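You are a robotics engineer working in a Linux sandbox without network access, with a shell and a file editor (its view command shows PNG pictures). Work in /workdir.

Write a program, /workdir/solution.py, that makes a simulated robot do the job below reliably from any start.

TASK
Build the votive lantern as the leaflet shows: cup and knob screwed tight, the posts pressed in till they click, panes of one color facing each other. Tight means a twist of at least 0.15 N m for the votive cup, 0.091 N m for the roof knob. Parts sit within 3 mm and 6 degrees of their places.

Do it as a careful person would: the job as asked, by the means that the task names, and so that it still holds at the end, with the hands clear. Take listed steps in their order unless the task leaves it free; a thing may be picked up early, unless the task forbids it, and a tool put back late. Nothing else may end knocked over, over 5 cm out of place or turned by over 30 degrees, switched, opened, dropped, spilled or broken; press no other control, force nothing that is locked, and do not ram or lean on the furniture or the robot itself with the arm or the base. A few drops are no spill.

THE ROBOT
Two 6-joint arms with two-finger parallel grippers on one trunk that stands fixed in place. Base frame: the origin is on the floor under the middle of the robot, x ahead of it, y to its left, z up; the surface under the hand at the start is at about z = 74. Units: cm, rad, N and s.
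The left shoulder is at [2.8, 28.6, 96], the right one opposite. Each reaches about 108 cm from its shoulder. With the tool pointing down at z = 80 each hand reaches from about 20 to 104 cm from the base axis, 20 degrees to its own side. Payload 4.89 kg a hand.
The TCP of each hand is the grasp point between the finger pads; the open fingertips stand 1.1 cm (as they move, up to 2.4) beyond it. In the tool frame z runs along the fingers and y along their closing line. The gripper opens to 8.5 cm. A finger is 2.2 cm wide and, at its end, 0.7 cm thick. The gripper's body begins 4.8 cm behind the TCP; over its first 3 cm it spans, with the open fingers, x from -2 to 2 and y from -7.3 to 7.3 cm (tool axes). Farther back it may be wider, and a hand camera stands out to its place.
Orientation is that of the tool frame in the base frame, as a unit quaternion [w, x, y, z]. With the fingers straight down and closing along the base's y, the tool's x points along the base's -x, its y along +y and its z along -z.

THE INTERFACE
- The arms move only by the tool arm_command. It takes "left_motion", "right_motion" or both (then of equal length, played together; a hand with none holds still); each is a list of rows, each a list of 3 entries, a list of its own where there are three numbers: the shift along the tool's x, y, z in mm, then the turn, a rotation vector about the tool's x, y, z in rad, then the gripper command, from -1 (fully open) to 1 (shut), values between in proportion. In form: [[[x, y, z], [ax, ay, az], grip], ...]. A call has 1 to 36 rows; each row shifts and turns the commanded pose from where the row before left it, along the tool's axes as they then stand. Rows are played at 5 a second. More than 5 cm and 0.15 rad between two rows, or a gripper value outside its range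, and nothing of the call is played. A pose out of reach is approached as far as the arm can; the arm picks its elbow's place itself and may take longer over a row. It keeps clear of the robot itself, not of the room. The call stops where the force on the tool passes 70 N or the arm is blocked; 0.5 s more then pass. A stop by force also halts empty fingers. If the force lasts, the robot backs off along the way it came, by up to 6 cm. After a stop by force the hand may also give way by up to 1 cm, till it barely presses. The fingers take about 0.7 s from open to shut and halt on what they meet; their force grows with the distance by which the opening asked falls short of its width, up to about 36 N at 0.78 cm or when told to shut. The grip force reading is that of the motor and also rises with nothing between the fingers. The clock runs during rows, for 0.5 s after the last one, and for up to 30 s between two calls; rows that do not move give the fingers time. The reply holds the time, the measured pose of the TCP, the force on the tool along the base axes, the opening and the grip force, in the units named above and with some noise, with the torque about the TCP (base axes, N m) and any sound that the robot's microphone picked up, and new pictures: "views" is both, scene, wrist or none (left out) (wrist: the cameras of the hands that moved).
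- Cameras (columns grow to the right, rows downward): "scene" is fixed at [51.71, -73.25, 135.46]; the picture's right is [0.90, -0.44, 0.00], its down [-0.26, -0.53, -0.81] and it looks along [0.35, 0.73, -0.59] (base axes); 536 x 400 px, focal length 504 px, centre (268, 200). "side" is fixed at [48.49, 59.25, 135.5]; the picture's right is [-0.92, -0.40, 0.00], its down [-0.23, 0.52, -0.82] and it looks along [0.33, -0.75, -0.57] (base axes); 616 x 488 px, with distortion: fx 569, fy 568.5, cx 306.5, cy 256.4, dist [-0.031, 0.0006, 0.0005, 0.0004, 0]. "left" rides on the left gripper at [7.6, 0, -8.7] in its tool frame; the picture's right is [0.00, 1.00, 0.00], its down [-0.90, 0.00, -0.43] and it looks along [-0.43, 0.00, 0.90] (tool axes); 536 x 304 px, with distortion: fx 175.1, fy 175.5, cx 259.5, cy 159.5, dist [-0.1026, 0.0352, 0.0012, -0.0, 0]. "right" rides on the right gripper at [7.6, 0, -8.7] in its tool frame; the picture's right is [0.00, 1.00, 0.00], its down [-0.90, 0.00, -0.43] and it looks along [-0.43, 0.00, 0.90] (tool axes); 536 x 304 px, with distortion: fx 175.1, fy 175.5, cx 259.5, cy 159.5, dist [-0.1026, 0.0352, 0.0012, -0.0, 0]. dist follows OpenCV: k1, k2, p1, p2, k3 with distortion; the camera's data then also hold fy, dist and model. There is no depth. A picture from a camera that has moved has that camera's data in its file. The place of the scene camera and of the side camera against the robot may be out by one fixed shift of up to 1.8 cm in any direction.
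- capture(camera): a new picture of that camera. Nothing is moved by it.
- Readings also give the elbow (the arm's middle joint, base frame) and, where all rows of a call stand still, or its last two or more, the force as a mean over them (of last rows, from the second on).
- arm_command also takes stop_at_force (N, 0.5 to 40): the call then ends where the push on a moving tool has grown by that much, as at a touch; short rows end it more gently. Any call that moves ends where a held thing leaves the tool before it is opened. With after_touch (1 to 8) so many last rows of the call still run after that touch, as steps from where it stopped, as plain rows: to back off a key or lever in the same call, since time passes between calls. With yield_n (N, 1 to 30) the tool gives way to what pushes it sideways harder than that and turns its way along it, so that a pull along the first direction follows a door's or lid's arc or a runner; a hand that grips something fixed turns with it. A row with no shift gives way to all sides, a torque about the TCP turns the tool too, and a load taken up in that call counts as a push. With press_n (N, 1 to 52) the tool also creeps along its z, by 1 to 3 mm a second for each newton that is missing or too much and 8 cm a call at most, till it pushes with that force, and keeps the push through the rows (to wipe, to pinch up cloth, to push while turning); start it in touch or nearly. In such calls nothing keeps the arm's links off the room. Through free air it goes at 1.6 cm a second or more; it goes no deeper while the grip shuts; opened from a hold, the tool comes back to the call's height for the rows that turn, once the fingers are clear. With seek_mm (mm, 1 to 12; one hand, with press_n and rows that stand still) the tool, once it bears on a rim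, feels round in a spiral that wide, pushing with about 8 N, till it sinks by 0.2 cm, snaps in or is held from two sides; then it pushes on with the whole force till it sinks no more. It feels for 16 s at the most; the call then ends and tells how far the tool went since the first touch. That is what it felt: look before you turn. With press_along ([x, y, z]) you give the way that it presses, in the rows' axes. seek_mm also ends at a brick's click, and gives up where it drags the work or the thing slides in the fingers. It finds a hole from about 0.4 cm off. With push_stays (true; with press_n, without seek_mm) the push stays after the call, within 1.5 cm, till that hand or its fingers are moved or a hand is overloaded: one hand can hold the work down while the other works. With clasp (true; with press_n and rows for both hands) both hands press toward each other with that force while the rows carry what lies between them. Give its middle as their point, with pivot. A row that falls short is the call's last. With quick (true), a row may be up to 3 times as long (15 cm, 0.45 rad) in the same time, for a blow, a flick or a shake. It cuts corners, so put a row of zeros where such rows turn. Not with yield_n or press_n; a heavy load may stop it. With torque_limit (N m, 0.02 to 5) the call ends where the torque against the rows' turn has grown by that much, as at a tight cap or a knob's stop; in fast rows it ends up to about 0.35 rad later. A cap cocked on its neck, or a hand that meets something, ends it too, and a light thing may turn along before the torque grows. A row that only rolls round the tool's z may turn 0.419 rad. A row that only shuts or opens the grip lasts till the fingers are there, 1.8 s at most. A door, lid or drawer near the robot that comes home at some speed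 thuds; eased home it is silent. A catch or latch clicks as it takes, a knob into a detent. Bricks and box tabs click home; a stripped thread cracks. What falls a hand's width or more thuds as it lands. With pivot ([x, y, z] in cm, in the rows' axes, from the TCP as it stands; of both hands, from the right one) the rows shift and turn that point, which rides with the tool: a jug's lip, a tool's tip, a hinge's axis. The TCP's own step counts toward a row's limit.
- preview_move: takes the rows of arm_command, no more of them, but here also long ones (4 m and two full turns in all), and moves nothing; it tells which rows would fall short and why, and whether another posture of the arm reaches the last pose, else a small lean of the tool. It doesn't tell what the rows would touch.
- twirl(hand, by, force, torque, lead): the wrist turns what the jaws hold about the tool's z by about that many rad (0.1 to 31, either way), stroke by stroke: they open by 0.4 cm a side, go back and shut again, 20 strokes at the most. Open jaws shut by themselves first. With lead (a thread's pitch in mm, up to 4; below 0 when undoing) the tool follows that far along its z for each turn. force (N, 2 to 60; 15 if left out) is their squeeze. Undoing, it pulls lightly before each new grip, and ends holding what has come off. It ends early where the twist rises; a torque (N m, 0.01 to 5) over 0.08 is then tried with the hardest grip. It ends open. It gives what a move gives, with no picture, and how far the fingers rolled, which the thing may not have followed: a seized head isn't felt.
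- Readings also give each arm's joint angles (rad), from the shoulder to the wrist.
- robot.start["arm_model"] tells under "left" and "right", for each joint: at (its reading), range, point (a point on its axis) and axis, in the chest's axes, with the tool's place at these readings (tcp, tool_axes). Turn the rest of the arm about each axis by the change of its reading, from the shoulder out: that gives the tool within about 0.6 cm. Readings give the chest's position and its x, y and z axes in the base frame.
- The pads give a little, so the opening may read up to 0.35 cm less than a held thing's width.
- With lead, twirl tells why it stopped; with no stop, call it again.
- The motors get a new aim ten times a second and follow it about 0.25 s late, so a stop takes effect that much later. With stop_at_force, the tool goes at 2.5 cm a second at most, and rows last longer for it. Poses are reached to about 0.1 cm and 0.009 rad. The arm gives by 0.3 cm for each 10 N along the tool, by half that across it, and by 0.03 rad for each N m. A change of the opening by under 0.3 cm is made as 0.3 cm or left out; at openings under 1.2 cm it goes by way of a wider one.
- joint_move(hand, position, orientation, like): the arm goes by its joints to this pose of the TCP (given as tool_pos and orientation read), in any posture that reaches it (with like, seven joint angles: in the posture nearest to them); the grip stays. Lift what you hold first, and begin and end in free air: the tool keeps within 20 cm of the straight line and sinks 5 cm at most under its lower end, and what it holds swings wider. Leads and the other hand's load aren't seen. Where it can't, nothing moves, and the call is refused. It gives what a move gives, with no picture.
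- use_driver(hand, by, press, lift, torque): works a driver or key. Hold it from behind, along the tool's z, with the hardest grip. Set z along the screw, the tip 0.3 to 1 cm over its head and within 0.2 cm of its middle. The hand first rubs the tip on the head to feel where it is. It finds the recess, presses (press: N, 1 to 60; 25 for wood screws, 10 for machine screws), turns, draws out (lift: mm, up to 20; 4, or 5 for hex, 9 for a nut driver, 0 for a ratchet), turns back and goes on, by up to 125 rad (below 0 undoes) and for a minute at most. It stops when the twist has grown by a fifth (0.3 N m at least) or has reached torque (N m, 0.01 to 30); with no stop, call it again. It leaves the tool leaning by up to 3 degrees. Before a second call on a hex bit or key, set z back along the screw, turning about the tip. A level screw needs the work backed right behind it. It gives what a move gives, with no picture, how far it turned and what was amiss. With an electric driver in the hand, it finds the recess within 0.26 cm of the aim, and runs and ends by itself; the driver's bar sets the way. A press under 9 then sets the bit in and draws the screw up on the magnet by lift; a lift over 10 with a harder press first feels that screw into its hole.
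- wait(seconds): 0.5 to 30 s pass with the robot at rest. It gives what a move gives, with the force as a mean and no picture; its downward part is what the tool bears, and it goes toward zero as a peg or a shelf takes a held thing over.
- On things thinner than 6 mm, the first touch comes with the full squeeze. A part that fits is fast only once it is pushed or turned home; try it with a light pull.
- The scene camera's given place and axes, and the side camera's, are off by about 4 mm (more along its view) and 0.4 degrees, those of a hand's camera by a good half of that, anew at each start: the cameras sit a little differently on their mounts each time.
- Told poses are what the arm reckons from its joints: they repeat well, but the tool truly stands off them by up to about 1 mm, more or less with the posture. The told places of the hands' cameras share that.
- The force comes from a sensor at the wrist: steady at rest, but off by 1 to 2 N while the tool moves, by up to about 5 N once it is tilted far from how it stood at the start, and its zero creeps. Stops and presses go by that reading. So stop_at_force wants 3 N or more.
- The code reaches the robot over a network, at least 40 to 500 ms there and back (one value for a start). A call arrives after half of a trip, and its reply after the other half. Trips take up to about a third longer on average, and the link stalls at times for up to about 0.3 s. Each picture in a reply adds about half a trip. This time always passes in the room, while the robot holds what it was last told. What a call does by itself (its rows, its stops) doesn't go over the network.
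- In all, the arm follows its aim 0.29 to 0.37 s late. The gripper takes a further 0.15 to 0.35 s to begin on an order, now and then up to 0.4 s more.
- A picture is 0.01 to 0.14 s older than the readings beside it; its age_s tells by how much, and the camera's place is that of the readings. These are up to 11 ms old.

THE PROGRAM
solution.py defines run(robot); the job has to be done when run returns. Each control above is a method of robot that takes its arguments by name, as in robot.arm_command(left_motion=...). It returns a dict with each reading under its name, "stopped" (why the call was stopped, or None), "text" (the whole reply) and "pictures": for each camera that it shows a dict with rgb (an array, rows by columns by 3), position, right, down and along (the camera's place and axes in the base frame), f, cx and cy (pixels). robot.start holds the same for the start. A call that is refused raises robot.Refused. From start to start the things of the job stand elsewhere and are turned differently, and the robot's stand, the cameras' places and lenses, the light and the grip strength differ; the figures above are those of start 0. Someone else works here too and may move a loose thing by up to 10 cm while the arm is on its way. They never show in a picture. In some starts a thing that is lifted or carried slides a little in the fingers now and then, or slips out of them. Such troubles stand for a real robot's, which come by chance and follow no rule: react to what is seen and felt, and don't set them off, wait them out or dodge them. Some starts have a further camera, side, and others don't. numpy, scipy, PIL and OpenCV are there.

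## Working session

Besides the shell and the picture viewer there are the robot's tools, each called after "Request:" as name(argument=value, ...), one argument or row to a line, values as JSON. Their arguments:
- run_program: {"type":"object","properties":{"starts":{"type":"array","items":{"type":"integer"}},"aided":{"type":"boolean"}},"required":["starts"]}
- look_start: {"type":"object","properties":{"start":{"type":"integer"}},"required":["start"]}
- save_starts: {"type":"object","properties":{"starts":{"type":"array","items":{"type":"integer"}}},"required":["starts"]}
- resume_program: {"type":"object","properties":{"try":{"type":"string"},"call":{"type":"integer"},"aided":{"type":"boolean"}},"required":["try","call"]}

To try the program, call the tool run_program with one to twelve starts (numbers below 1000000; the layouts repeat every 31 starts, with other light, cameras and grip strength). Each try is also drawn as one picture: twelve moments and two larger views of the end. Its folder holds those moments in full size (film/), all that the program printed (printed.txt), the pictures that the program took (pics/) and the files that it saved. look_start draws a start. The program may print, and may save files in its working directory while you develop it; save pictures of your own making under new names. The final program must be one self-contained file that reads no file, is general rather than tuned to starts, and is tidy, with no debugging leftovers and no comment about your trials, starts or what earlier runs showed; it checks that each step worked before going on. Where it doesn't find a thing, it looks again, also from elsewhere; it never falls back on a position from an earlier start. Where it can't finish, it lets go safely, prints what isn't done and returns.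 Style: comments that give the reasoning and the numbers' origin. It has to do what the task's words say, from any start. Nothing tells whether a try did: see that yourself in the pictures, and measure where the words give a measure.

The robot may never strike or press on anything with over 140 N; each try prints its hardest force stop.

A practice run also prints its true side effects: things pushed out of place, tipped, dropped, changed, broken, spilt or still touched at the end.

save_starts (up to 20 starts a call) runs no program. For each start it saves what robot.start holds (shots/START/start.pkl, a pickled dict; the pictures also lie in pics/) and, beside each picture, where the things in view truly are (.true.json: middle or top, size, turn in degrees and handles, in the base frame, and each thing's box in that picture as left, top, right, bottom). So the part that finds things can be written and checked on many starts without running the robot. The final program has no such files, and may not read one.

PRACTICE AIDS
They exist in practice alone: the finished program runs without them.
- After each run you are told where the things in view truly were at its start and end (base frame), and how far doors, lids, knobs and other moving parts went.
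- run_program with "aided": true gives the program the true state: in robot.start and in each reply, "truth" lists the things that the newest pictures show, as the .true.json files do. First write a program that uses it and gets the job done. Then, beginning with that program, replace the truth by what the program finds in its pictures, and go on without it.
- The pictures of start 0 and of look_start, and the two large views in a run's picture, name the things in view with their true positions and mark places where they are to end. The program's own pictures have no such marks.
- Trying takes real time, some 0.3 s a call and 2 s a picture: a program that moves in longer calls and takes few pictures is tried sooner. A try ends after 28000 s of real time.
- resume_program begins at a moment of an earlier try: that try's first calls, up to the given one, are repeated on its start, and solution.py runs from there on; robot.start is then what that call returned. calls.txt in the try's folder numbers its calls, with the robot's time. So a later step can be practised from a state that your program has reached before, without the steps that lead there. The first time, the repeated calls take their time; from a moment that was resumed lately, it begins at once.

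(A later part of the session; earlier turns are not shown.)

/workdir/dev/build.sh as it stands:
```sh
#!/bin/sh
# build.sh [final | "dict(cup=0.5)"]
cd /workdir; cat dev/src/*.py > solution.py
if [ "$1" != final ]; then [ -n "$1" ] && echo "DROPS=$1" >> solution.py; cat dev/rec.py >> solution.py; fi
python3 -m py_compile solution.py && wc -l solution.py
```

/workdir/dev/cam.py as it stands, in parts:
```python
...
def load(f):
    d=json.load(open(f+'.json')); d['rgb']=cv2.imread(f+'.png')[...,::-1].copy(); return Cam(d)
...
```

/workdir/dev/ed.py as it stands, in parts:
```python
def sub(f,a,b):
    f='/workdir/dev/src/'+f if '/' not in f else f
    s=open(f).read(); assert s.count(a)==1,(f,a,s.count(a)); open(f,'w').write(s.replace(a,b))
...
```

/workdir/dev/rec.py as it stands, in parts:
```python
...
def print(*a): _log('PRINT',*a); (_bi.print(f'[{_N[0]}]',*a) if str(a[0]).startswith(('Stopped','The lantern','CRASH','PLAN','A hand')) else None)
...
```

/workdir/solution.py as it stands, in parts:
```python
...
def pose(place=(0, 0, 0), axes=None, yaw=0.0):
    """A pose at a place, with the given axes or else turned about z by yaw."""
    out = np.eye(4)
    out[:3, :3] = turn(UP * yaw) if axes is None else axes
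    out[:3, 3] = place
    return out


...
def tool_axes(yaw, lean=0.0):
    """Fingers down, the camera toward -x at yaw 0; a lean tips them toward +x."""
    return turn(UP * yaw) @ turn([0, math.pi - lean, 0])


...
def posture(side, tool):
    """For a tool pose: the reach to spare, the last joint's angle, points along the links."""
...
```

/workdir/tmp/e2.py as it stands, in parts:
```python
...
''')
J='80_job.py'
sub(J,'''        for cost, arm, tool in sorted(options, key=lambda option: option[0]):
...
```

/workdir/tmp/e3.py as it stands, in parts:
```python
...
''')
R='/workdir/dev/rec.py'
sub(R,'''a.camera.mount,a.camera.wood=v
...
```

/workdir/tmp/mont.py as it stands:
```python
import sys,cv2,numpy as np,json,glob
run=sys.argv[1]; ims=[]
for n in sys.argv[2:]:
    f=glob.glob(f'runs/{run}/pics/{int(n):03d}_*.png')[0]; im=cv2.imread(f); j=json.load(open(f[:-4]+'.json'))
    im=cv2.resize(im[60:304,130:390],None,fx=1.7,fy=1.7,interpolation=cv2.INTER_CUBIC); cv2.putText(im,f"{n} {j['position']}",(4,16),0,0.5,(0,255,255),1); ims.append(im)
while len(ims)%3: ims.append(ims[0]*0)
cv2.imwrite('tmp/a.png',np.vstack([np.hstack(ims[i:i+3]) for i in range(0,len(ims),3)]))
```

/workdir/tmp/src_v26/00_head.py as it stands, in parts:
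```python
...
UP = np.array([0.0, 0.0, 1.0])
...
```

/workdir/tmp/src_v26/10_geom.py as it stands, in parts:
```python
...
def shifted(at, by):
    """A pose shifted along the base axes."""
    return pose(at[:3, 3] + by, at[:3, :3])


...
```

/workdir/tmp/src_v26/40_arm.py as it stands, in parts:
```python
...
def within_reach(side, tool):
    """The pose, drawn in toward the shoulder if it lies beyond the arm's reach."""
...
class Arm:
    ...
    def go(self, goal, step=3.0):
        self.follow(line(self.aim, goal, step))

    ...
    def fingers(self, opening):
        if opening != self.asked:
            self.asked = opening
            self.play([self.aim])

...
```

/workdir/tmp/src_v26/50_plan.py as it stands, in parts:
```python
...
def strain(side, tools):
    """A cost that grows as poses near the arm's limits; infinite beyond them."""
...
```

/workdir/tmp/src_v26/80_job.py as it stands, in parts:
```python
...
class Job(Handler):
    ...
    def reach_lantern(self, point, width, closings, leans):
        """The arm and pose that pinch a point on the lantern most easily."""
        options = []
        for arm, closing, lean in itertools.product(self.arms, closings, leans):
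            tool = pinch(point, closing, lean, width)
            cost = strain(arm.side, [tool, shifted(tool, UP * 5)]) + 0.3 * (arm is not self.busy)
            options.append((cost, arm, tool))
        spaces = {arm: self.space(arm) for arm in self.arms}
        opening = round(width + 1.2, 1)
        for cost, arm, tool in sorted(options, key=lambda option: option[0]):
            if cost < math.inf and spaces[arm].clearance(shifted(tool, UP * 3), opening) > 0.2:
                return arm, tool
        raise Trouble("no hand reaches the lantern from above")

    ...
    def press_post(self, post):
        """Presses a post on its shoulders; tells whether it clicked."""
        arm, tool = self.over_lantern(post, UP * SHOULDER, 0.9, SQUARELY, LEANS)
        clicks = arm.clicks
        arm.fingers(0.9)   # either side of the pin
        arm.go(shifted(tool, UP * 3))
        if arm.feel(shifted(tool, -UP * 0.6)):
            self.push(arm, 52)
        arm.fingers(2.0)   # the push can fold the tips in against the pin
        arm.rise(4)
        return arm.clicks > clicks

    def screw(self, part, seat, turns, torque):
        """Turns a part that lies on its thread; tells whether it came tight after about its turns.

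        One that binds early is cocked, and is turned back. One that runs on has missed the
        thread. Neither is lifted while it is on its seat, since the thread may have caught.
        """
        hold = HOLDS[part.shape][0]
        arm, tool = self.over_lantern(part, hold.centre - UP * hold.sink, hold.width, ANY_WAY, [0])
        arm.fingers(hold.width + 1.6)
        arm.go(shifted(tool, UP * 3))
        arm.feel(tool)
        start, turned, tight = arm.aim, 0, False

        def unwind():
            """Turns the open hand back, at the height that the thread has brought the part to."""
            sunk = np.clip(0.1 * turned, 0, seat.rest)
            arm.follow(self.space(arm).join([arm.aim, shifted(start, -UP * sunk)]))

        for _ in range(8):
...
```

Request:
run_program(
  starts=[112,113,114,115,116,117,118,119,120,121],
  aided=false,
)

```text
start 112: the program ran to its end; ended at 981 s after 377 calls; force stops 0; side effects: none; picture: runs/034_start112/film.png
truly, at the start (base frame, cm): lantern base middle [61.3, 1.4, 76.0], turned 157.0 degrees; votive candle middle [80.0, -8.6, 76.1], turned 78.0 degrees; orange glass pane middle [79.8, -20.3, 79.3], turned -115.0 degrees; green glass pane middle [83.8, -22.2, 79.3], turned -115.0 degrees; orange glass pane middle [87.8, -24.1, 79.3], turned -115.0 degrees; green glass pane middle [91.7, -25.9, 79.3], turned -115.0 degrees; lantern top frame middle [90.8, 10.6, 74.6], turned -160.0 degrees; lantern roof middle [91.4, -5.6, 76.8], turned -100.0 degrees; votive cup middle [86.0, 30.9, 75.7], turned -65.0 degrees; lantern post middle [75.3, 23.4, 80.5], turned -1.0 degrees; lantern post middle [80.3, 23.3, 80.5], turned -1.0 degrees; lantern post middle [85.3, 23.2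, 80.5], turned -1.0 degrees; lantern post middle [90.3, 23.1, 80.5], turned -1.0 degrees; roof knob middle [77.7, 7.9, 75.0], turned -81.0 degrees; lantern post holder middle [82.8, 23.2, 75.2], turned -1.0 degrees; glass pane holder middle [85.8, -23.1, 75.1], turned -115.0 degrees
truly, at the end (base frame, cm): lantern base middle [61.3, 1.3, 76.0], turned 157.0 degrees; votive candle middle [61.4, 1.3, 80.8], turned 85.0 degrees; orange glass pane middle [57.4, 3.0, 81.7], turned -113.0 degrees; green glass pane middle [59.7, -2.7, 81.7], turned 157.0 degrees; orange glass pane middle [65.3, -0.3, 81.7], turned -113.0 degrees; green glass pane middle [63.0, 5.3, 81.7], turned 157.0 degrees; lantern top frame middle [61.4, 1.3, 87.3], turned 157.0 degrees; lantern roof middle [61.4, 1.2, 90.1], turned -112.0 degrees; votive cup middle [61.3, 1.3, 78.7], turned -49.0 degrees; lantern post middle [67.0, 3.6, 81.8], turned -23.0 degrees; lantern post middle [63.6, -4.3, 81.8], turned -23.0 degrees; lantern post middle [59.0, 7.0, 81.8], turned -23.0 degrees; lantern post middle [55.7, -1.0, 81.8], turned -23.0 degrees; roof knob middle [61.4, 1.2, 93.0], turned -85.0 degrees
The cup is tight: 0.24 N m.
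The green pane stopped 9.7 cm over its seat; trying again.
Looking for the roof.
The knob is tight: 0.15 N m.
The lantern is built.

start 113: the program ran to its end; ended at 1073 s after 355 calls; force stops 0; side effects: none; picture: runs/034_start113/film.png
truly, at the start (base frame, cm): lantern base middle [77.3, 0.8, 76.0], turned -89.0 degrees; votive candle middle [78.5, -10.9, 76.1], turned -41.0 degrees; orange glass pane middle [72.5, -29.4, 79.3], turned -57.0 degrees; green glass pane middle [76.2, -27.1, 79.3], turned -57.0 degrees; orange glass pane middle [79.9, -24.7, 79.3], turned -57.0 degrees; green glass pane middle [83.6, -22.3, 79.3], turned -57.0 degrees; lantern top frame middle [93.5, 7.5, 74.6], turned -82.0 degrees; lantern roof middle [94.1, -8.7, 76.8], turned -86.0 degrees; votive cup middle [59.8, 6.2, 75.7], turned 168.0 degrees; lantern post middle [76.2, 19.0, 80.5], turned 1.0 degrees; lantern post middle [81.2, 19.1, 80.5], turned 1.0 degrees; lantern post middle [86.2, 19.2, 80.5], turned 1.0 degrees; lantern post middle [91.2, 19.4, 80.5], turned 1.0 degrees; roof knob middle [68.0, 18.9, 75.0], turned -135.0 degrees; glass pane holder middle [78.0, -25.9, 75.1], turned -57.0 degrees; lantern post holder middle [83.7, 19.2, 75.2], turned 1.0 degrees
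truly, at the end (base frame, cm): lantern base middle [77.3, 0.8, 76.0], turned -89.0 degrees; orange glass pane middle [77.3, 5.1, 81.7], turned 1.0 degrees; green glass pane middle [73.0, 0.8, 81.7], turned -90.0 degrees; orange glass pane middle [77.4, -3.4, 81.7], turned 1.0 degrees; green glass pane middle [81.6, 0.9, 81.7], turned -89.0 degrees; lantern top frame middle [77.4, 0.9, 87.3], turned -89.0 degrees; lantern roof middle [77.4, 1.0, 90.1], turned -89.0 degrees; votive cup middle [77.3, 0.8, 78.7], turned 178.0 degrees; lantern post middle [81.7, -3.4, 81.8], turned 0.0 degrees; lantern post middle [81.6, 5.2, 81.8], turned 1.0 degrees; lantern post middle [73.1, -3.5, 81.8], turned 1.0 degrees; lantern post middle [73.0, 5.1, 81.8], turned 1.0 degrees; roof knob middle [77.4, 1.0, 93.0], turned -128.0 degrees
The cup is tight: 0.20 N m.
The post stopped 1.0 cm over its seat; trying again.
The knob is tight: 0.13 N m.
The lantern is built.

start 114: the program ran to its end; ended at 1256 s after 440 calls; force stops 0; side effects: none; picture: runs/034_start114/film.png
truly, at the start (base frame, cm): lantern base middle [78.8, -6.7, 76.0], turned 176.0 degrees; votive candle middle [91.5, -41.7, 76.1], turned -134.0 degrees; orange glass pane middle [69.3, -30.7, 79.3], turned -88.0 degrees; green glass pane middle [73.7, -30.6, 79.3], turned -88.0 degrees; orange glass pane middle [78.1, -30.5, 79.3], turned -88.0 degrees; green glass pane middle [82.5, -30.3, 79.3], turned -88.0 degrees; lantern top frame middle [94.2, -1.3, 74.6], turned -93.0 degrees; lantern roof middle [93.5, -16.3, 76.8], turned -86.0 degrees; votive cup middle [60.2, -12.8, 75.7], turned -12.0 degrees; lantern post middle [77.9, 12.0, 80.5], turned 20.0 degrees;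 lantern post middle [82.6, 13.7, 80.5], turned 20.0 degrees; lantern post middle [87.3, 15.4, 80.5], turned 20.0 degrees; lantern post middle [92.0, 17.2, 80.5], turned 20.0 degrees; roof knob middle [63.5, -27.6, 75.0], turned 117.0 degrees; glass pane holder middle [75.9, -30.5, 75.1], turned -88.0 degrees
truly, at the end (base frame, cm): lantern base middle [78.8, -6.7, 76.0], turned 176.0 degrees; votive candle middle [78.8, -6.8, 80.8], turned -138.0 degrees; orange glass pane middle [79.1, -2.4, 81.7], turned -4.0 degrees; green glass pane middle [74.5, -6.4, 81.7], turned -94.0 degrees; orange glass pane middle [78.5, -11.1, 81.7], turned -4.0 degrees; green glass pane middle [83.1, -7.1, 81.7], turned -94.0 degrees; lantern top frame middle [78.8, -6.8, 87.3], turned -94.0 degrees; lantern roof middle [78.8, -6.9, 90.1], turned -93.0 degrees; votive cup middle [78.8, -6.7, 78.7], turned -2.0 degrees; lantern post middle [83.3, -2.7, 81.8], turned -4.0 degrees; lantern post middle [82.8, -11.3, 81.8], turned -3.0 degrees; lantern post middle [74.7, -2.2, 81.8], turned -4.0 degrees; lantern post middle [74.2, -10.8, 81.8], turned -4.0 degrees; roof knob middle [78.8, -6.9, 93.0], turned 122.0 degrees
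The cup is tight: 0.20 N m.
The post stopped 1.0 cm over its seat; trying again.
Trouble: the roof slipped out of the right hand.
Looking for the roof.
Trouble: the roof slipped out of the right hand.
Looking for the roof.
The knob is tight: 0.14 N m.
The lantern is built.

start 115: the program ran to its end; ended at 1246 s after 493 calls; force stops 0; side effects: none; picture: runs/034_start115/film.png
truly, at the start (base frame, cm): lantern base middle [69.1, -6.0, 76.0], turned -116.0 degrees; votive candle middle [70.0, -22.5, 76.1], turned -81.0 degrees; orange glass pane middle [76.1, -27.2, 79.3], turned -91.0 degrees; green glass pane middle [80.5, -27.3, 79.3], turned -91.0 degrees; orange glass pane middle [84.9, -27.4, 79.3], turned -91.0 degrees; green glass pane middle [89.3, -27.4, 79.3], turned -91.0 degrees; lantern top frame middle [92.4, 5.3, 74.6], turned 96.0 degrees; lantern roof middle [94.3, -10.4, 76.8], turned -78.0 degrees; votive cup middle [71.0, 10.9, 75.7], turned 0.0 degrees; lantern post middle [78.3, 18.2, 80.5], turned 9.0 degrees; lantern post middle [83.3, 18.9, 80.5], turned 9.0 degrees; lantern post middle [88.2, 19.7, 80.5], turned 9.0 degrees; lantern post middle [93.2, 20.5, 80.5], turned 9.0 degrees; roof knob middle [95.0, -27.9, 75.0], turned 30.0 degrees; lantern post holder middle [85.7, 19.3, 75.2], turned 9.0 degrees; glass pane holder middle [82.7, -27.3, 75.1], turned -91.0 degrees
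truly, at the end (base frame, cm): lantern base middle [69.2, -6.1, 76.0], turned -116.0 degrees; votive candle middle [69.2, -6.1, 80.8], turned -78.0 degrees; orange glass pane middle [65.4, -4.2, 81.7], turned -116.0 degrees; green glass pane middle [67.3, -9.9, 81.7], turned -26.0 degrees; orange glass pane middle [73.1, -8.0, 81.7], turned -116.0 degrees; green glass pane middle [71.1, -2.2, 81.7], turned 154.0 degrees; lantern top frame middle [69.2, -6.2, 87.3], turned 154.0 degrees; lantern roof middle [69.2, -6.2, 90.1], turned -116.0 degrees; votive cup middle [69.2, -6.1, 78.7], turned 17.0 degrees; lantern post middle [74.9, -4.1, 81.8], turned -26.0 degrees; lantern post middle [71.1, -11.8, 81.8], turned -26.0 degrees; lantern post middle [67.2, -0.3, 81.8], turned -26.0 degrees; lantern post middle [63.4, -8.0, 81.8], turned -26.0 degrees; roof knob middle [69.2, -6.2, 93.0], turned 40.0 degrees
The cup is tight: 0.20 N m.
Trouble: the green pane slipped out of the right hand.
Looking for the green pane.
The knob stopped 0.4 cm over its seat; trying again.
The knob stopped 0.5 cm over its seat; trying again.
The knob stopped 0.5 cm over its seat; trying again.
The knob stopped 0.5 cm over its seat; trying again.
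The knob is tight: 0.13 N m.
The lantern is built.

start 116: the program ran to its end; ended at 902 s after 376 calls; force stops 0; side effects: none; picture: runs/034_start116/film.png
truly, at the start (base frame, cm): lantern base middle [84.0, -2.6, 76.0], turned -36.0 degrees; votive candle middle [65.8, 4.2, 76.1], turned 119.0 degrees; orange glass pane middle [90.0, -24.8, 79.3], turned -81.0 degrees; green glass pane middle [94.4, -24.0, 79.3], turned -81.0 degrees; orange glass pane middle [98.7, -23.3, 79.3], turned -81.0 degrees; green glass pane middle [103.0, -22.6, 79.3], turned -81.0 degrees; lantern top frame middle [91.1, 13.0, 74.6], turned -46.0 degrees; lantern roof middle [101.8, 2.2, 76.8], turned 25.0 degrees; votive cup middle [73.3, -13.6, 75.7], turned -109.0 degrees; lantern post middle [73.1, 15.8, 80.5], turned 39.0 degrees; lantern post middle [77.0, 18.9, 80.5], turned 39.0 degrees; lantern post middle [80.8, 22.1, 80.5], turned 39.0 degrees; lantern post middle [84.7, 25.3, 80.5], turned 39.0 degrees; roof knob middle [72.6, 1.5, 75.0], turned 66.0 degrees; lantern post holder middle [78.9, 20.5, 75.2], turned 39.0 degrees
truly, at the end (base frame, cm): lantern base middle [84.1, -2.6, 76.0], turned -37.0 degrees; votive candle middle [84.1, -2.7, 80.8], turned 112.0 degrees; orange glass pane middle [80.7, 0.0, 81.7], turned -127.0 degrees; green glass pane middle [81.5, -6.0, 81.7], turned -37.0 degrees; orange glass pane middle [87.5, -5.3, 81.7], turned -127.0 degrees; green glass pane middle [86.7, 0.8, 81.7], turned -37.0 degrees; lantern top frame middle [84.2, -2.6, 87.3], turned -37.0 degrees; lantern roof middle [84.2, -2.5, 90.1], turned 53.0 degrees; votive cup middle [84.1, -2.6, 78.7], turned -98.0 degrees; lantern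 post middle [90.1, -1.8, 81.8], turned 53.0 degrees; lantern post middle [84.9, -8.6, 81.8], turned 53.0 degrees; lantern post middle [83.3, 3.4, 81.8], turned 53.0 degrees; lantern post middle [78.1, -3.4, 81.8], turned 52.0 degrees; roof knob middle [84.2, -2.5, 93.6], turned 74.0 degrees
Looking for the cup.
The cup is tight: 0.20 N m.
The green pane stopped 6.0 cm over its seat; trying again.
Trouble: the roof slipped out of the left hand.
Looking for the roof.
Trouble: no hand reaches the lantern from above.
Trouble: no hand reaches the lantern from above.
Trouble: no hand reaches the lantern from above.
Trouble: no hand reaches the lantern from above.
Stopped: the knob did not come tight. Not done: the knob.

start 117: the program ran to its end; ended at 916 s after 334 calls; force stops 0; side effects: none; picture: runs/034_start117/film.png
truly, at the start (base frame, cm): lantern base middle [65.2, -4.8, 76.0], turned -150.0 degrees; votive candle middle [92.9, -28.6, 76.1], turned -158.0 degrees; orange glass pane middle [65.5, -29.2, 79.3], turned -91.0 degrees; green glass pane middle [69.9, -29.3, 79.3], turned -91.0 degrees; orange glass pane middle [74.3, -29.3, 79.3], turned -91.0 degrees; green glass pane middle [78.7, -29.4, 79.3], turned -91.0 degrees; lantern top frame middle [92.8, 3.8, 74.6], turned -88.0 degrees; lantern roof middle [85.8, -16.0, 76.8], turned -100.0 degrees; votive cup middle [78.6, 0.8, 75.7], turned 40.0 degrees; lantern post middle [68.3, 17.5, 80.5], turned 20.0 degrees; lantern post middle [73.0, 19.3, 80.5], turned 20.0 degrees; lantern post middle [77.7, 21.0, 80.5], turned 20.0 degrees; lantern post middle [82.4, 22.7, 80.5], turned 20.0 degrees; roof knob middle [53.2, -13.2, 75.0], turned -46.0 degrees; glass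 pane holder middle [72.1, -29.3, 75.1], turned -91.0 degrees; lantern post holder middle [75.3, 20.1, 75.2], turned 20.0 degrees
truly, at the end (base frame, cm): lantern base middle [65.2, -4.7, 76.0], turned -150.0 degrees; votive candle middle [65.2, -4.7, 80.8], turned -157.0 degrees; orange glass pane middle [63.1, -1.0, 81.7], turned -150.0 degrees; green glass pane middle [61.6, -6.9, 81.7], turned -60.0 degrees; orange glass pane middle [67.5, -8.4, 81.7], turned -150.0 degrees; green glass pane middle [69.0, -2.5, 81.7], turned -60.0 degrees; lantern top frame middle [65.2, -4.8, 87.3], turned -60.0 degrees; lantern roof middle [65.2, -4.9, 90.1], turned -60.0 degrees; votive cup middle [65.2, -4.7, 78.7], turned 51.0 degrees; lantern post middle [71.1, -6.3, 81.8], turned 30.0 degrees; lantern post middle [66.8, 1.2, 81.8], turned 30.0 degrees; lantern post middle [63.7, -10.6, 81.8], turned 30.0 degrees; lantern post middle [59.4, -3.2, 81.8], turned 30.0 degrees; roof knob middle [65.2, -4.9, 93.0], turned -37.0 degrees
The cup is tight: 0.22 N m.
The knob is tight: 0.14 N m.
The lantern is built.

start 118: the program ran to its end; ended at 1081 s after 358 calls; force stops 0; side effects: none; picture: runs/034_start118/film.png
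truly, at the start (base frame, cm): lantern base middle [74.4, -15.0, 76.0], turned -153.0 degrees; votive candle middle [67.3, 11.5, 76.1], turned -153.0 degrees; orange glass pane middle [63.7, -29.9, 79.3], turned -120.0 degrees; green glass pane middle [67.6, -32.1, 79.3], turned -120.0 degrees; orange glass pane middle [71.4, -34.2, 79.3], turned -120.0 degrees; green glass pane middle [75.2, -36.4, 79.3], turned -120.0 degrees; lantern top frame middle [91.8, -7.6, 74.6], turned -72.0 degrees; lantern roof middle [92.1, -21.9, 76.8], turned -92.0 degrees; votive cup middle [87.2, 22.2, 75.7], turned -39.0 degrees; lantern post middle [74.3, 12.6, 80.5], turned -2.0 degrees; lantern post middle [79.3, 12.3, 80.5], turned -2.0 degrees; lantern post middle [84.3, 12.1, 80.5], turned -2.0 degrees; lantern post middle [89.3, 11.9, 80.5], turned -2.0 degrees; roof knob middle [69.2, -0.1, 75.0], turned -29.0 degrees; glass pane holder middle [69.5, -33.1, 75.1], turned -120.0 degrees; lantern post holder middle [81.8, 12.2, 75.2], turned -2.0 degrees
truly, at the end (base frame, cm): lantern base middle [74.4, -14.9, 76.0], turned -153.0 degrees; votive candle middle [74.3, -15.0, 80.8], turned -156.0 degrees; orange glass pane middle [72.4, -11.1, 81.7], turned -153.0 degrees; green glass pane middle [70.5, -16.9, 81.7], turned -63.0 degrees; orange glass pane middle [76.3, -18.7, 81.7], turned -153.0 degrees; green glass pane middle [78.1, -13.0, 81.7], turned -63.0 degrees; lantern top frame middle [74.3, -14.9, 87.3], turned -63.0 degrees; lantern roof middle [74.3, -14.8, 90.1], turned -63.0 degrees; votive cup middle [74.4, -14.9, 78.7], turned -30.0 degrees; lantern post middle [80.1, -16.8, 81.8], turned -63.0 degrees; lantern post middle [76.2, -9.1, 81.8],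 turned 27.0 degrees; lantern post middle [72.5, -20.7, 81.8], turned -63.0 degrees; lantern post middle [68.6, -13.1, 81.8], turned 27.0 degrees; roof knob middle [74.3, -14.8, 93.0], turned -23.0 degrees; glass pane holder middle [69.1, -32.9, 75.1], turned -120.0 degrees
The cup is tight: 0.21 N m.
The knob is tight: 0.13 N m.
The lantern is built.

start 119: the program ran to its end; ended at 947 s after 354 calls; force stops 0; side effects: none; picture: runs/034_start119/film.png
truly, at the start (base frame, cm): lantern base middle [70.7, 4.2, 76.0], turned -84.0 degrees; votive candle middle [75.2, -9.8, 76.1], turned 9.0 degrees; orange glass pane middle [75.5, -22.0, 79.3], turned -115.0 degrees; green glass pane middle [79.5, -23.8, 79.3], turned -115.0 degrees; orange glass pane middle [83.5, -25.6, 79.3], turned -115.0 degrees; green glass pane middle [87.5, -27.5, 79.3], turned -115.0 degrees; lantern top frame middle [88.2, 9.0, 74.6], turned -25.0 degrees; lantern roof middle [89.4, -6.8, 76.8], turned -103.0 degrees; votive cup middle [57.4, 7.5, 75.7], turned -25.0 degrees; lantern post middle [76.8, 22.9, 80.5], turned 37.0 degrees; lantern post middle [80.8, 25.8, 80.5], turned 37.0 degrees; lantern post middle [84.9, 28.8, 80.5], turned 37.0 degrees; lantern post middle [88.9, 31.8, 80.5], turned 37.0 degrees; roof knob middle [56.4, 15.1, 75.0], turned -128.0 degrees; glass pane holder middle [81.5, -24.7, 75.1], turned -115.0 degrees; lantern post holder middle [82.8, 27.3, 75.2], turned 37.0 degrees
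truly, at the end (base frame, cm): lantern base middle [70.7, 4.2, 76.0], turned -84.0 degrees; votive candle middle [70.7, 4.2, 80.8], turned 13.0 degrees; orange glass pane middle [70.3, 8.4, 81.7], turned -175.0 degrees; green glass pane middle [66.4, 3.7, 81.7], turned -84.0 degrees; orange glass pane middle [71.1, -0.2, 81.7], turned -174.0 degrees; green glass pane middle [75.0, 4.5, 81.7], turned -85.0 degrees; lantern top frame middle [70.7, 4.1, 87.3], turned 6.0 degrees; lantern roof middle [70.7, 4.1, 90.1], turned -84.0 degrees; votive cup middle [70.7, 4.2, 78.7], turned -8.0 degrees; lantern post middle [75.4, 0.3, 81.8], turned 6.0 degrees; lantern post middle [74.5, 8.8, 81.8], turned 6.0 degrees; lantern post middle [66.8, -0.5, 81.8], turned 5.0 degrees; lantern post middle [66.0, 8.0, 81.8], turned 6.0 degrees; roof knob middle [70.7, 4.1, 93.0], turned -114.0 degrees
The cup is tight: 0.20 N m.
The knob is tight: 0.15 N m.
The lantern is built.

start 120: the program ran to its end; ended at 1108 s after 443 calls; force stops 0; side effects: none; picture: runs/034_start120/film.png
truly, at the start (base frame, cm): lantern base middle [76.4, 1.6, 76.0], turned -172.0 degrees; votive candle middle [63.6, -8.9, 76.1], turned 17.0 degrees; orange glass pane middle [80.8, -23.7, 79.3], turned -70.0 degrees; green glass pane middle [85.0, -22.1, 79.3], turned -70.0 degrees; orange glass pane middle [89.1, -20.6, 79.3], turned -70.0 degrees; green glass pane middle [93.2, -19.1, 79.3], turned -70.0 degrees; lantern top frame middle [90.8, 18.4, 74.6], turned -90.0 degrees; lantern roof middle [92.3, -5.4, 76.8], turned 78.0 degrees; votive cup middle [98.2, 28.6, 75.7], turned 102.0 degrees; lantern post middle [65.4, 26.3, 80.5], turned -4.0 degrees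; lantern post middle [70.4, 26.0, 80.5], turned -4.0 degrees; lantern post middle [75.3, 25.7, 80.5], turned -4.0 degrees; lantern post middle [80.3, 25.4, 80.5], turned -4.0 degrees; roof knob middle [62.1, 9.5, 75.0], turned -128.0 degrees; lantern post holder middle [72.9, 25.8, 75.2], turned -4.0 degrees
truly, at the end (base frame, cm): lantern base middle [76.5, 1.7, 76.0], turned -173.0 degrees; votive candle middle [76.5, 1.7, 80.8], turned 24.0 degrees; orange glass pane middle [76.0, 5.9, 81.7], turned 7.0 degrees; green glass pane middle [72.3, 1.2, 81.7], turned -83.0 degrees; orange glass pane middle [77.1, -2.6, 81.7], turned 7.0 degrees; green glass pane middle [80.8, 2.2, 81.7], turned 97.0 degrees; lantern top frame middle [76.6, 1.6, 87.3], turned -83.0 degrees; lantern roof middle [76.7, 1.6, 90.1], turned 97.0 degrees; votive cup middle [76.5, 1.7, 78.7], turned 103.0 degrees; lantern post middle [81.3, -2.0, 81.8], turned 7.0 degrees; lantern post middle [80.3, 6.5, 81.8], turned 7.0 degrees; lantern post middle [72.8, -3.1, 81.8], turned 7.0 degrees; lantern post middle [71.7, 5.4, 81.8], turned 7.0 degrees; roof knob middle [76.7, 1.6, 93.0], turned -129.0 degrees
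The cup is tight: 0.23 N m.
Trouble: the post slipped out of the left hand.
Looking for the post.
The post stopped 1.0 cm over its seat; trying again.
Trouble: the post slipped out of the left hand.
Looking for the post.
The knob is tight: 0.15 N m.
The lantern is built.

start 121: the program ran to its end; ended at 1109 s after 455 calls; force stops 0; side effects: none; picture: runs/034_start121/film.png
truly, at the start (base frame, cm): lantern base middle [79.2, -6.4, 76.0], turned -87.0 degrees; votive candle middle [76.1, -36.0, 76.1], turned 65.0 degrees; orange glass pane middle [65.1, -22.2, 79.3], turned -82.0 degrees; green glass pane middle [69.5, -21.6, 79.3], turned -82.0 degrees; orange glass pane middle [73.9, -21.1, 79.3], turned -82.0 degrees; green glass pane middle [78.2, -20.5, 79.3], turned -82.0 degrees; lantern top frame middle [94.0, 10.8, 74.6], turned -103.0 degrees; lantern roof middle [92.5, -9.8, 76.8], turned -92.0 degrees; votive cup middle [66.3, -5.0, 75.7], turned -113.0 degrees; lantern post middle [65.9, 11.6, 80.5], turned -4.0 degrees; lantern post middle [70.8, 11.3, 80.5], turned -4.0 degrees; lantern post middle [75.8, 11.0, 80.5], turned -4.0 degrees; lantern post middle [80.8, 10.7, 80.5], turned -4.0 degrees; roof knob middle [61.5, -11.9, 75.0], turned -102.0 degrees; lantern post holder middle [73.3, 11.1, 75.2], turned -4.0 degrees; glass pane holder middle [71.7, -21.4, 75.1], turned -82.0 degrees
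truly, at the end (base frame, cm): lantern base middle [79.3, -6.5, 76.0], turned -88.0 degrees; votive candle middle [79.2, -6.5, 80.8], turned 66.0 degrees; orange glass pane middle [79.1, -2.2, 81.7], turned 2.0 degrees; green glass pane middle [74.9, -6.6, 81.7], turned -88.0 degrees; orange glass pane middle [79.4, -10.8, 81.7], turned 2.0 degrees; green glass pane middle [83.6, -6.3, 81.7], turned -88.0 degrees; lantern top frame middle [79.3, -6.5, 87.3], turned -88.0 degrees; lantern roof middle [79.4, -6.6, 90.1], turned -178.0 degrees; votive cup middle [79.3, -6.5, 78.7], turned -100.0 degrees; lantern post middle [83.7, -10.6, 81.8], turned 2.0 degrees; lantern post middle [83.4, -2.0, 81.8], turned 2.0 degrees; lantern post middle [75.1, -10.9, 81.8], turned 2.0 degrees; lantern post middle [74.8, -2.3, 81.8], turned 2.0 degrees; roof knob middle [79.4, -6.6, 93.0], turned -93.0 degrees
The cup is tight: 0.22 N m.
Trouble: the post slipped out of the right hand.
Looking for the post.
The orange pane stopped 10.1 cm over its seat; trying again.
The knob is tight: 0.14 N m.
The lantern is built.
```

```bash
cd /workdir; export OMP_NUM_THREADS=1; cat > tmp/reach.py <<'E'
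import sys,glob,json; sys.path.insert(0,'/workdir')
from solution import *
B={}
for f in glob.glob('shots/*/pics/*.true.json')+glob.glob('shots/*/*.true.json'):
    s=int(f.split('/')[1].replace('start',''))
    d=json.load(open(f)); d=d if isinstance(d,list) else d.get('things',d)
    for x in d:
        if x['name']=='lantern base': B[s%31]=x.get('centre') or x.get('middle')
rows=[]
for k,c in B.items():
    rows.append((max(posture(s,pose([c[0],c[1],95.1],tool_axes(0)))[0] for s in(1,-1)),k,c,[round(max(posture(s,pose([c[0],c[1],z],tool_axes(0)))[0] for s in(1,-1)),2) for z in(94.6,95.1,97.1,98.1,100.1)]))
for r in sorted(rows)[:7]: print(r[1:])
print(len(B), np.ptp([c for c in B.values()],axis=0), np.min(list(B.values()),0), np.max(list(B.values()),0))
E
python3 tmp/reach.py; ls runs | grep -E "start(23|54|85)$"; for r in runs/*start23; do sed -n '/STEP 8/,$p' $r/trace.txt | cut -c1-190 | head -20; done
```

```text
(23, [84.0, -2.6, 76.0], [np.float64(2.02), np.float64(1.87), np.float64(1.26), np.float64(0.94), np.float64(0.27)])
(10, [81.6, -3.4, 76.0], [np.float64(4.44), np.float64(4.29), np.float64(3.67), np.float64(3.34), np.float64(2.64)])
(13, [78.8, 3.5, 76.0], [np.float64(6.89), np.float64(6.73), np.float64(6.09), np.float64(5.75), np.float64(5.03)])
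(20, [77.3, 0.8, 76.0], [np.float64(6.89), np.float64(6.74), np.float64(6.09), np.float64(5.75), np.float64(5.04)])
(0, [79.6, -5.2, 76.0], [np.float64(6.95), np.float64(6.8), np.float64(6.15), np.float64(5.81), np.float64(5.09)])
(1, [78.2, -3.6, 76.0], [np.float64(7.44), np.float64(7.29), np.float64(6.64), np.float64(6.29), np.float64(5.57)])
(28, [79.2, -6.4, 76.0], [np.float64(7.81), np.float64(7.65), np.float64(7.0), np.float64(6.65), np.float64(5.93)])
31 [23.6 36.3  0. ] [ 60.4 -23.1  76. ] [84.  13.2 76. ]
010_start23
015_start23
026_start54
033_start54sed: can't read runs/010_start23/trace.txt: No such file or directory
```

```bash
cd /workdir; ls runs/034_start115/pics | grep png | sort -n | tail -14 | tr '\n' ' '; python3 tmp/mont.py 034_start115 $(ls runs/034_start115/pics | grep png | sort -n | tail -9 | cut -d_ -f1)
```

```text
374_left.png 382_left.png 385_right.png 392_right.png 394_right.png 402_right.png 404_right.png 411_right.png 423_right.png 465_right.png 498_right.png 511_right.png 518_right.png 520_right.png 
```

View /workdir/tmp/a.png

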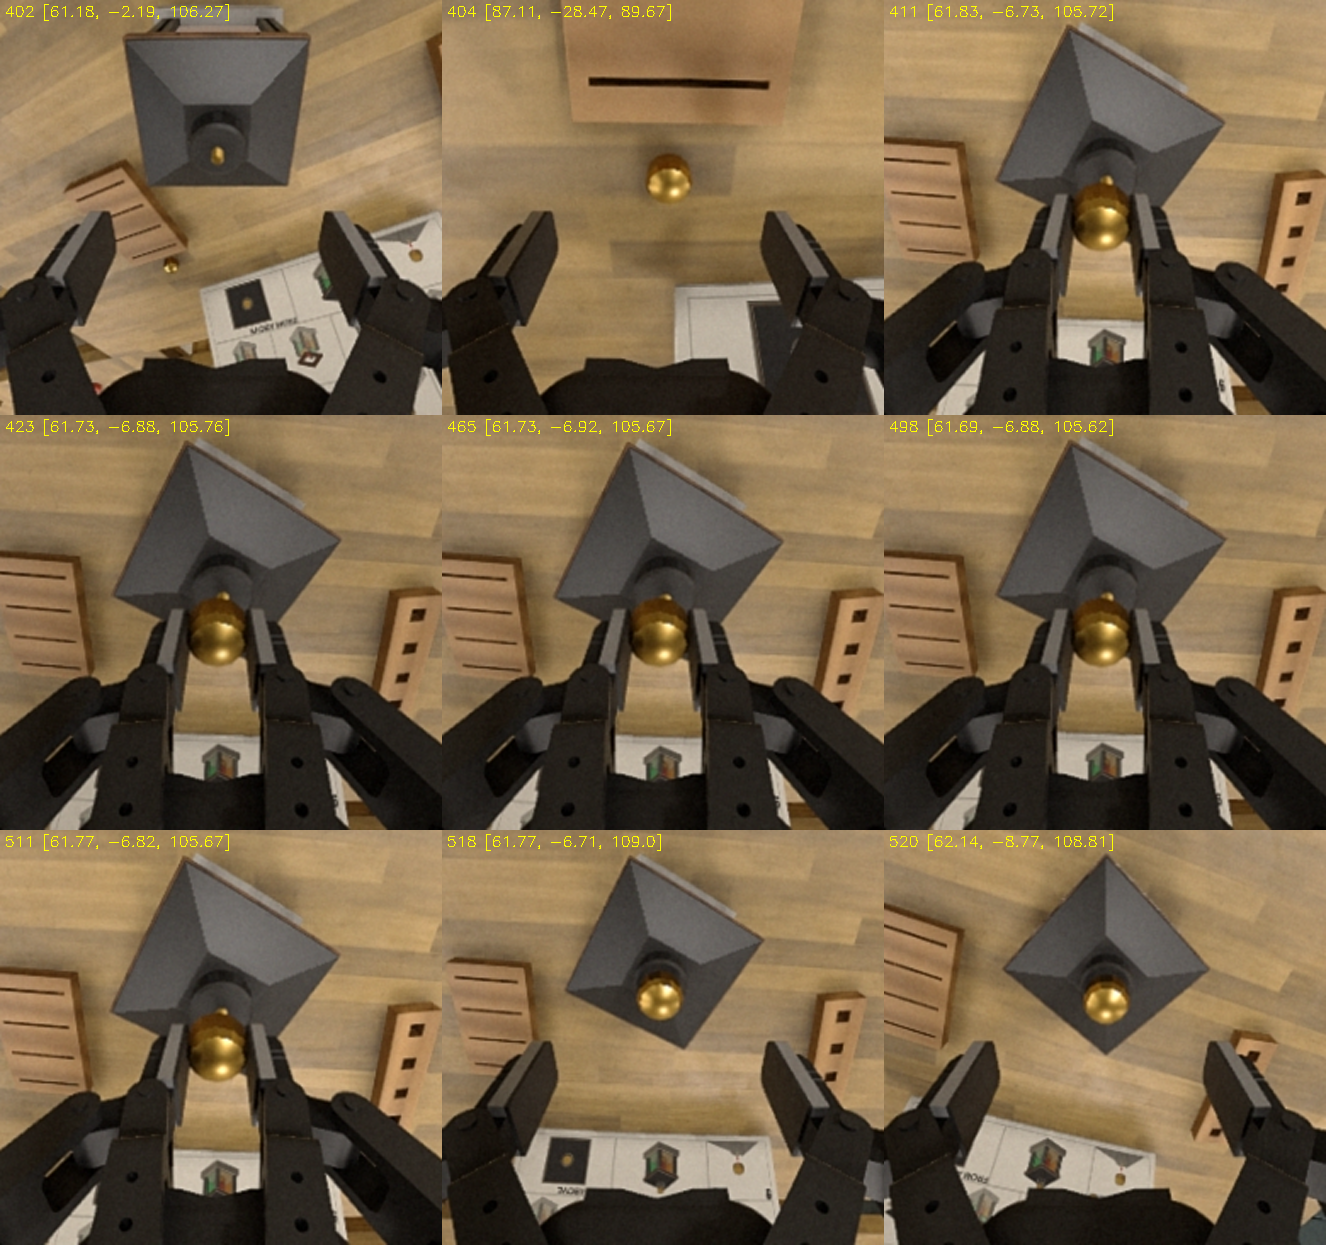

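```bash
cd /workdir; python3 - <<'E'
import sys; sys.path.insert(0,'dev')
from ed import *
sub('80_job.py','''        """The arm and pose that pinch a point on the lantern most easily."""
''','''        """The arm and pose that pinch a point on the lantern most easily.

        The last 2 cm have to be straight down; higher up the hand may be drawn in.
        """
''')
sub('80_job.py',"cost = strain(arm.side, [tool, shifted(tool, UP * 5)]) + 0.3","cost = strain(arm.side, [tool, shifted(tool, UP * 2)]) + 0.3")
sub('80_job.py','''        arm.fingers(0.9)   # either side of the pin
        arm.go(shifted(tool, UP * 3))
''','''        arm.fingers(0.9)   # either side of the pin
        arm.go(within_reach(arm.side, shifted(tool, UP * 3)))
''')
sub('80_job.py','''        arm.fingers(hold.width + 1.6)
        arm.go(shifted(tool, UP * 3))
''','''        arm.fingers(hold.width + 1.6)
        arm.go(within_reach(arm.side, shifted(tool, UP * 3)))
''')
E
grep -n "within_reach" dev/src/80_job.py; sh dev/build.sh
```

```text
44:        arm.go(within_reach(arm.side, shifted(tool, UP * 3)))
60:        arm.go(within_reach(arm.side, shifted(tool, UP * 3)))
2055 solution.py
```

Request:
run_program(
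  starts=[85],
  aided=true,
)

```text
start 85: the program ran to its end; ended at 1003 s after 388 calls; force stops 0; side effects: none; picture: runs/035_start85/film.png
truly, at the start (base frame, cm): lantern base middle [84.0, -2.6, 76.0], turned -36.0 degrees; votive candle middle [65.8, 4.2, 76.1], turned 119.0 degrees; orange glass pane middle [90.0, -24.7, 79.3], turned -81.0 degrees; green glass pane middle [94.4, -24.0, 79.3], turned -81.0 degrees; orange glass pane middle [98.7, -23.3, 79.3], turned -81.0 degrees; green glass pane middle [103.0, -22.6, 79.3], turned -81.0 degrees; lantern top frame middle [91.1, 13.0, 74.6], turned -46.0 degrees; lantern roof middle [101.8, 2.2, 76.8], turned 25.0 degrees; votive cup middle [73.3, -13.6, 75.7], turned -109.0 degrees; lantern post middle [73.1, 15.8, 80.5], turned 39.0 degrees; lantern post middle [77.0, 18.9, 80.5], turned 39.0 degrees; lantern post middle [80.8, 22.1, 80.5], turned 39.0 degrees; lantern post middle [84.7, 25.3, 80.5], turned 39.0 degrees; roof knob middle [72.6, 1.5, 75.0], turned 66.0 degrees; lantern post holder middle [78.9, 20.5, 75.2], turned 39.0 degrees; glass pane holder middle [96.5, -23.7, 75.1], turned -81.0 degrees
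truly, at the end (base frame, cm): lantern base middle [84.0, -2.6, 76.0], turned -36.0 degrees; votive candle middle [83.9, -2.6, 80.8], turned 112.0 degrees; orange glass pane middle [80.5, -0.1, 81.7], turned -127.0 degrees; green glass pane middle [81.5, -6.1, 81.7], turned -37.0 degrees; orange glass pane middle [87.4, -5.2, 81.7], turned -126.0 degrees; green glass pane middle [86.5, 0.8, 81.7], turned -36.0 degrees; lantern top frame middle [84.0, -2.5, 87.3], turned -36.0 degrees; lantern roof middle [83.9, -2.4, 90.1], turned 54.0 degrees; votive cup middle [84.0, -2.6, 78.7], turned -104.0 degrees; lantern post middle [90.0, -1.7, 81.8], turned -36.0 degrees; lantern post middle [84.9, -8.6, 81.8], turned -36.0 degrees; lantern post middle [83.0, 3.4, 81.8], turned 54.0 degrees; lantern post middle [78.0, -3.5, 81.8], turned 56.0 degrees; roof knob middle [83.9, -2.4, 93.0], turned 69.0 degrees
[387] The lantern is built.
```

```bash
cd /workdir; sh dev/build.sh final; cp solution.py tmp/final_v27.py; rm -rf tmp/src_v27; cp -r dev/src tmp/src_v27; md5sum solution.py; awk 'length>100' solution.py
```

```text
1904 solution.py
04932abdff25e30194d6b04ba474e28b  solution.py
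```

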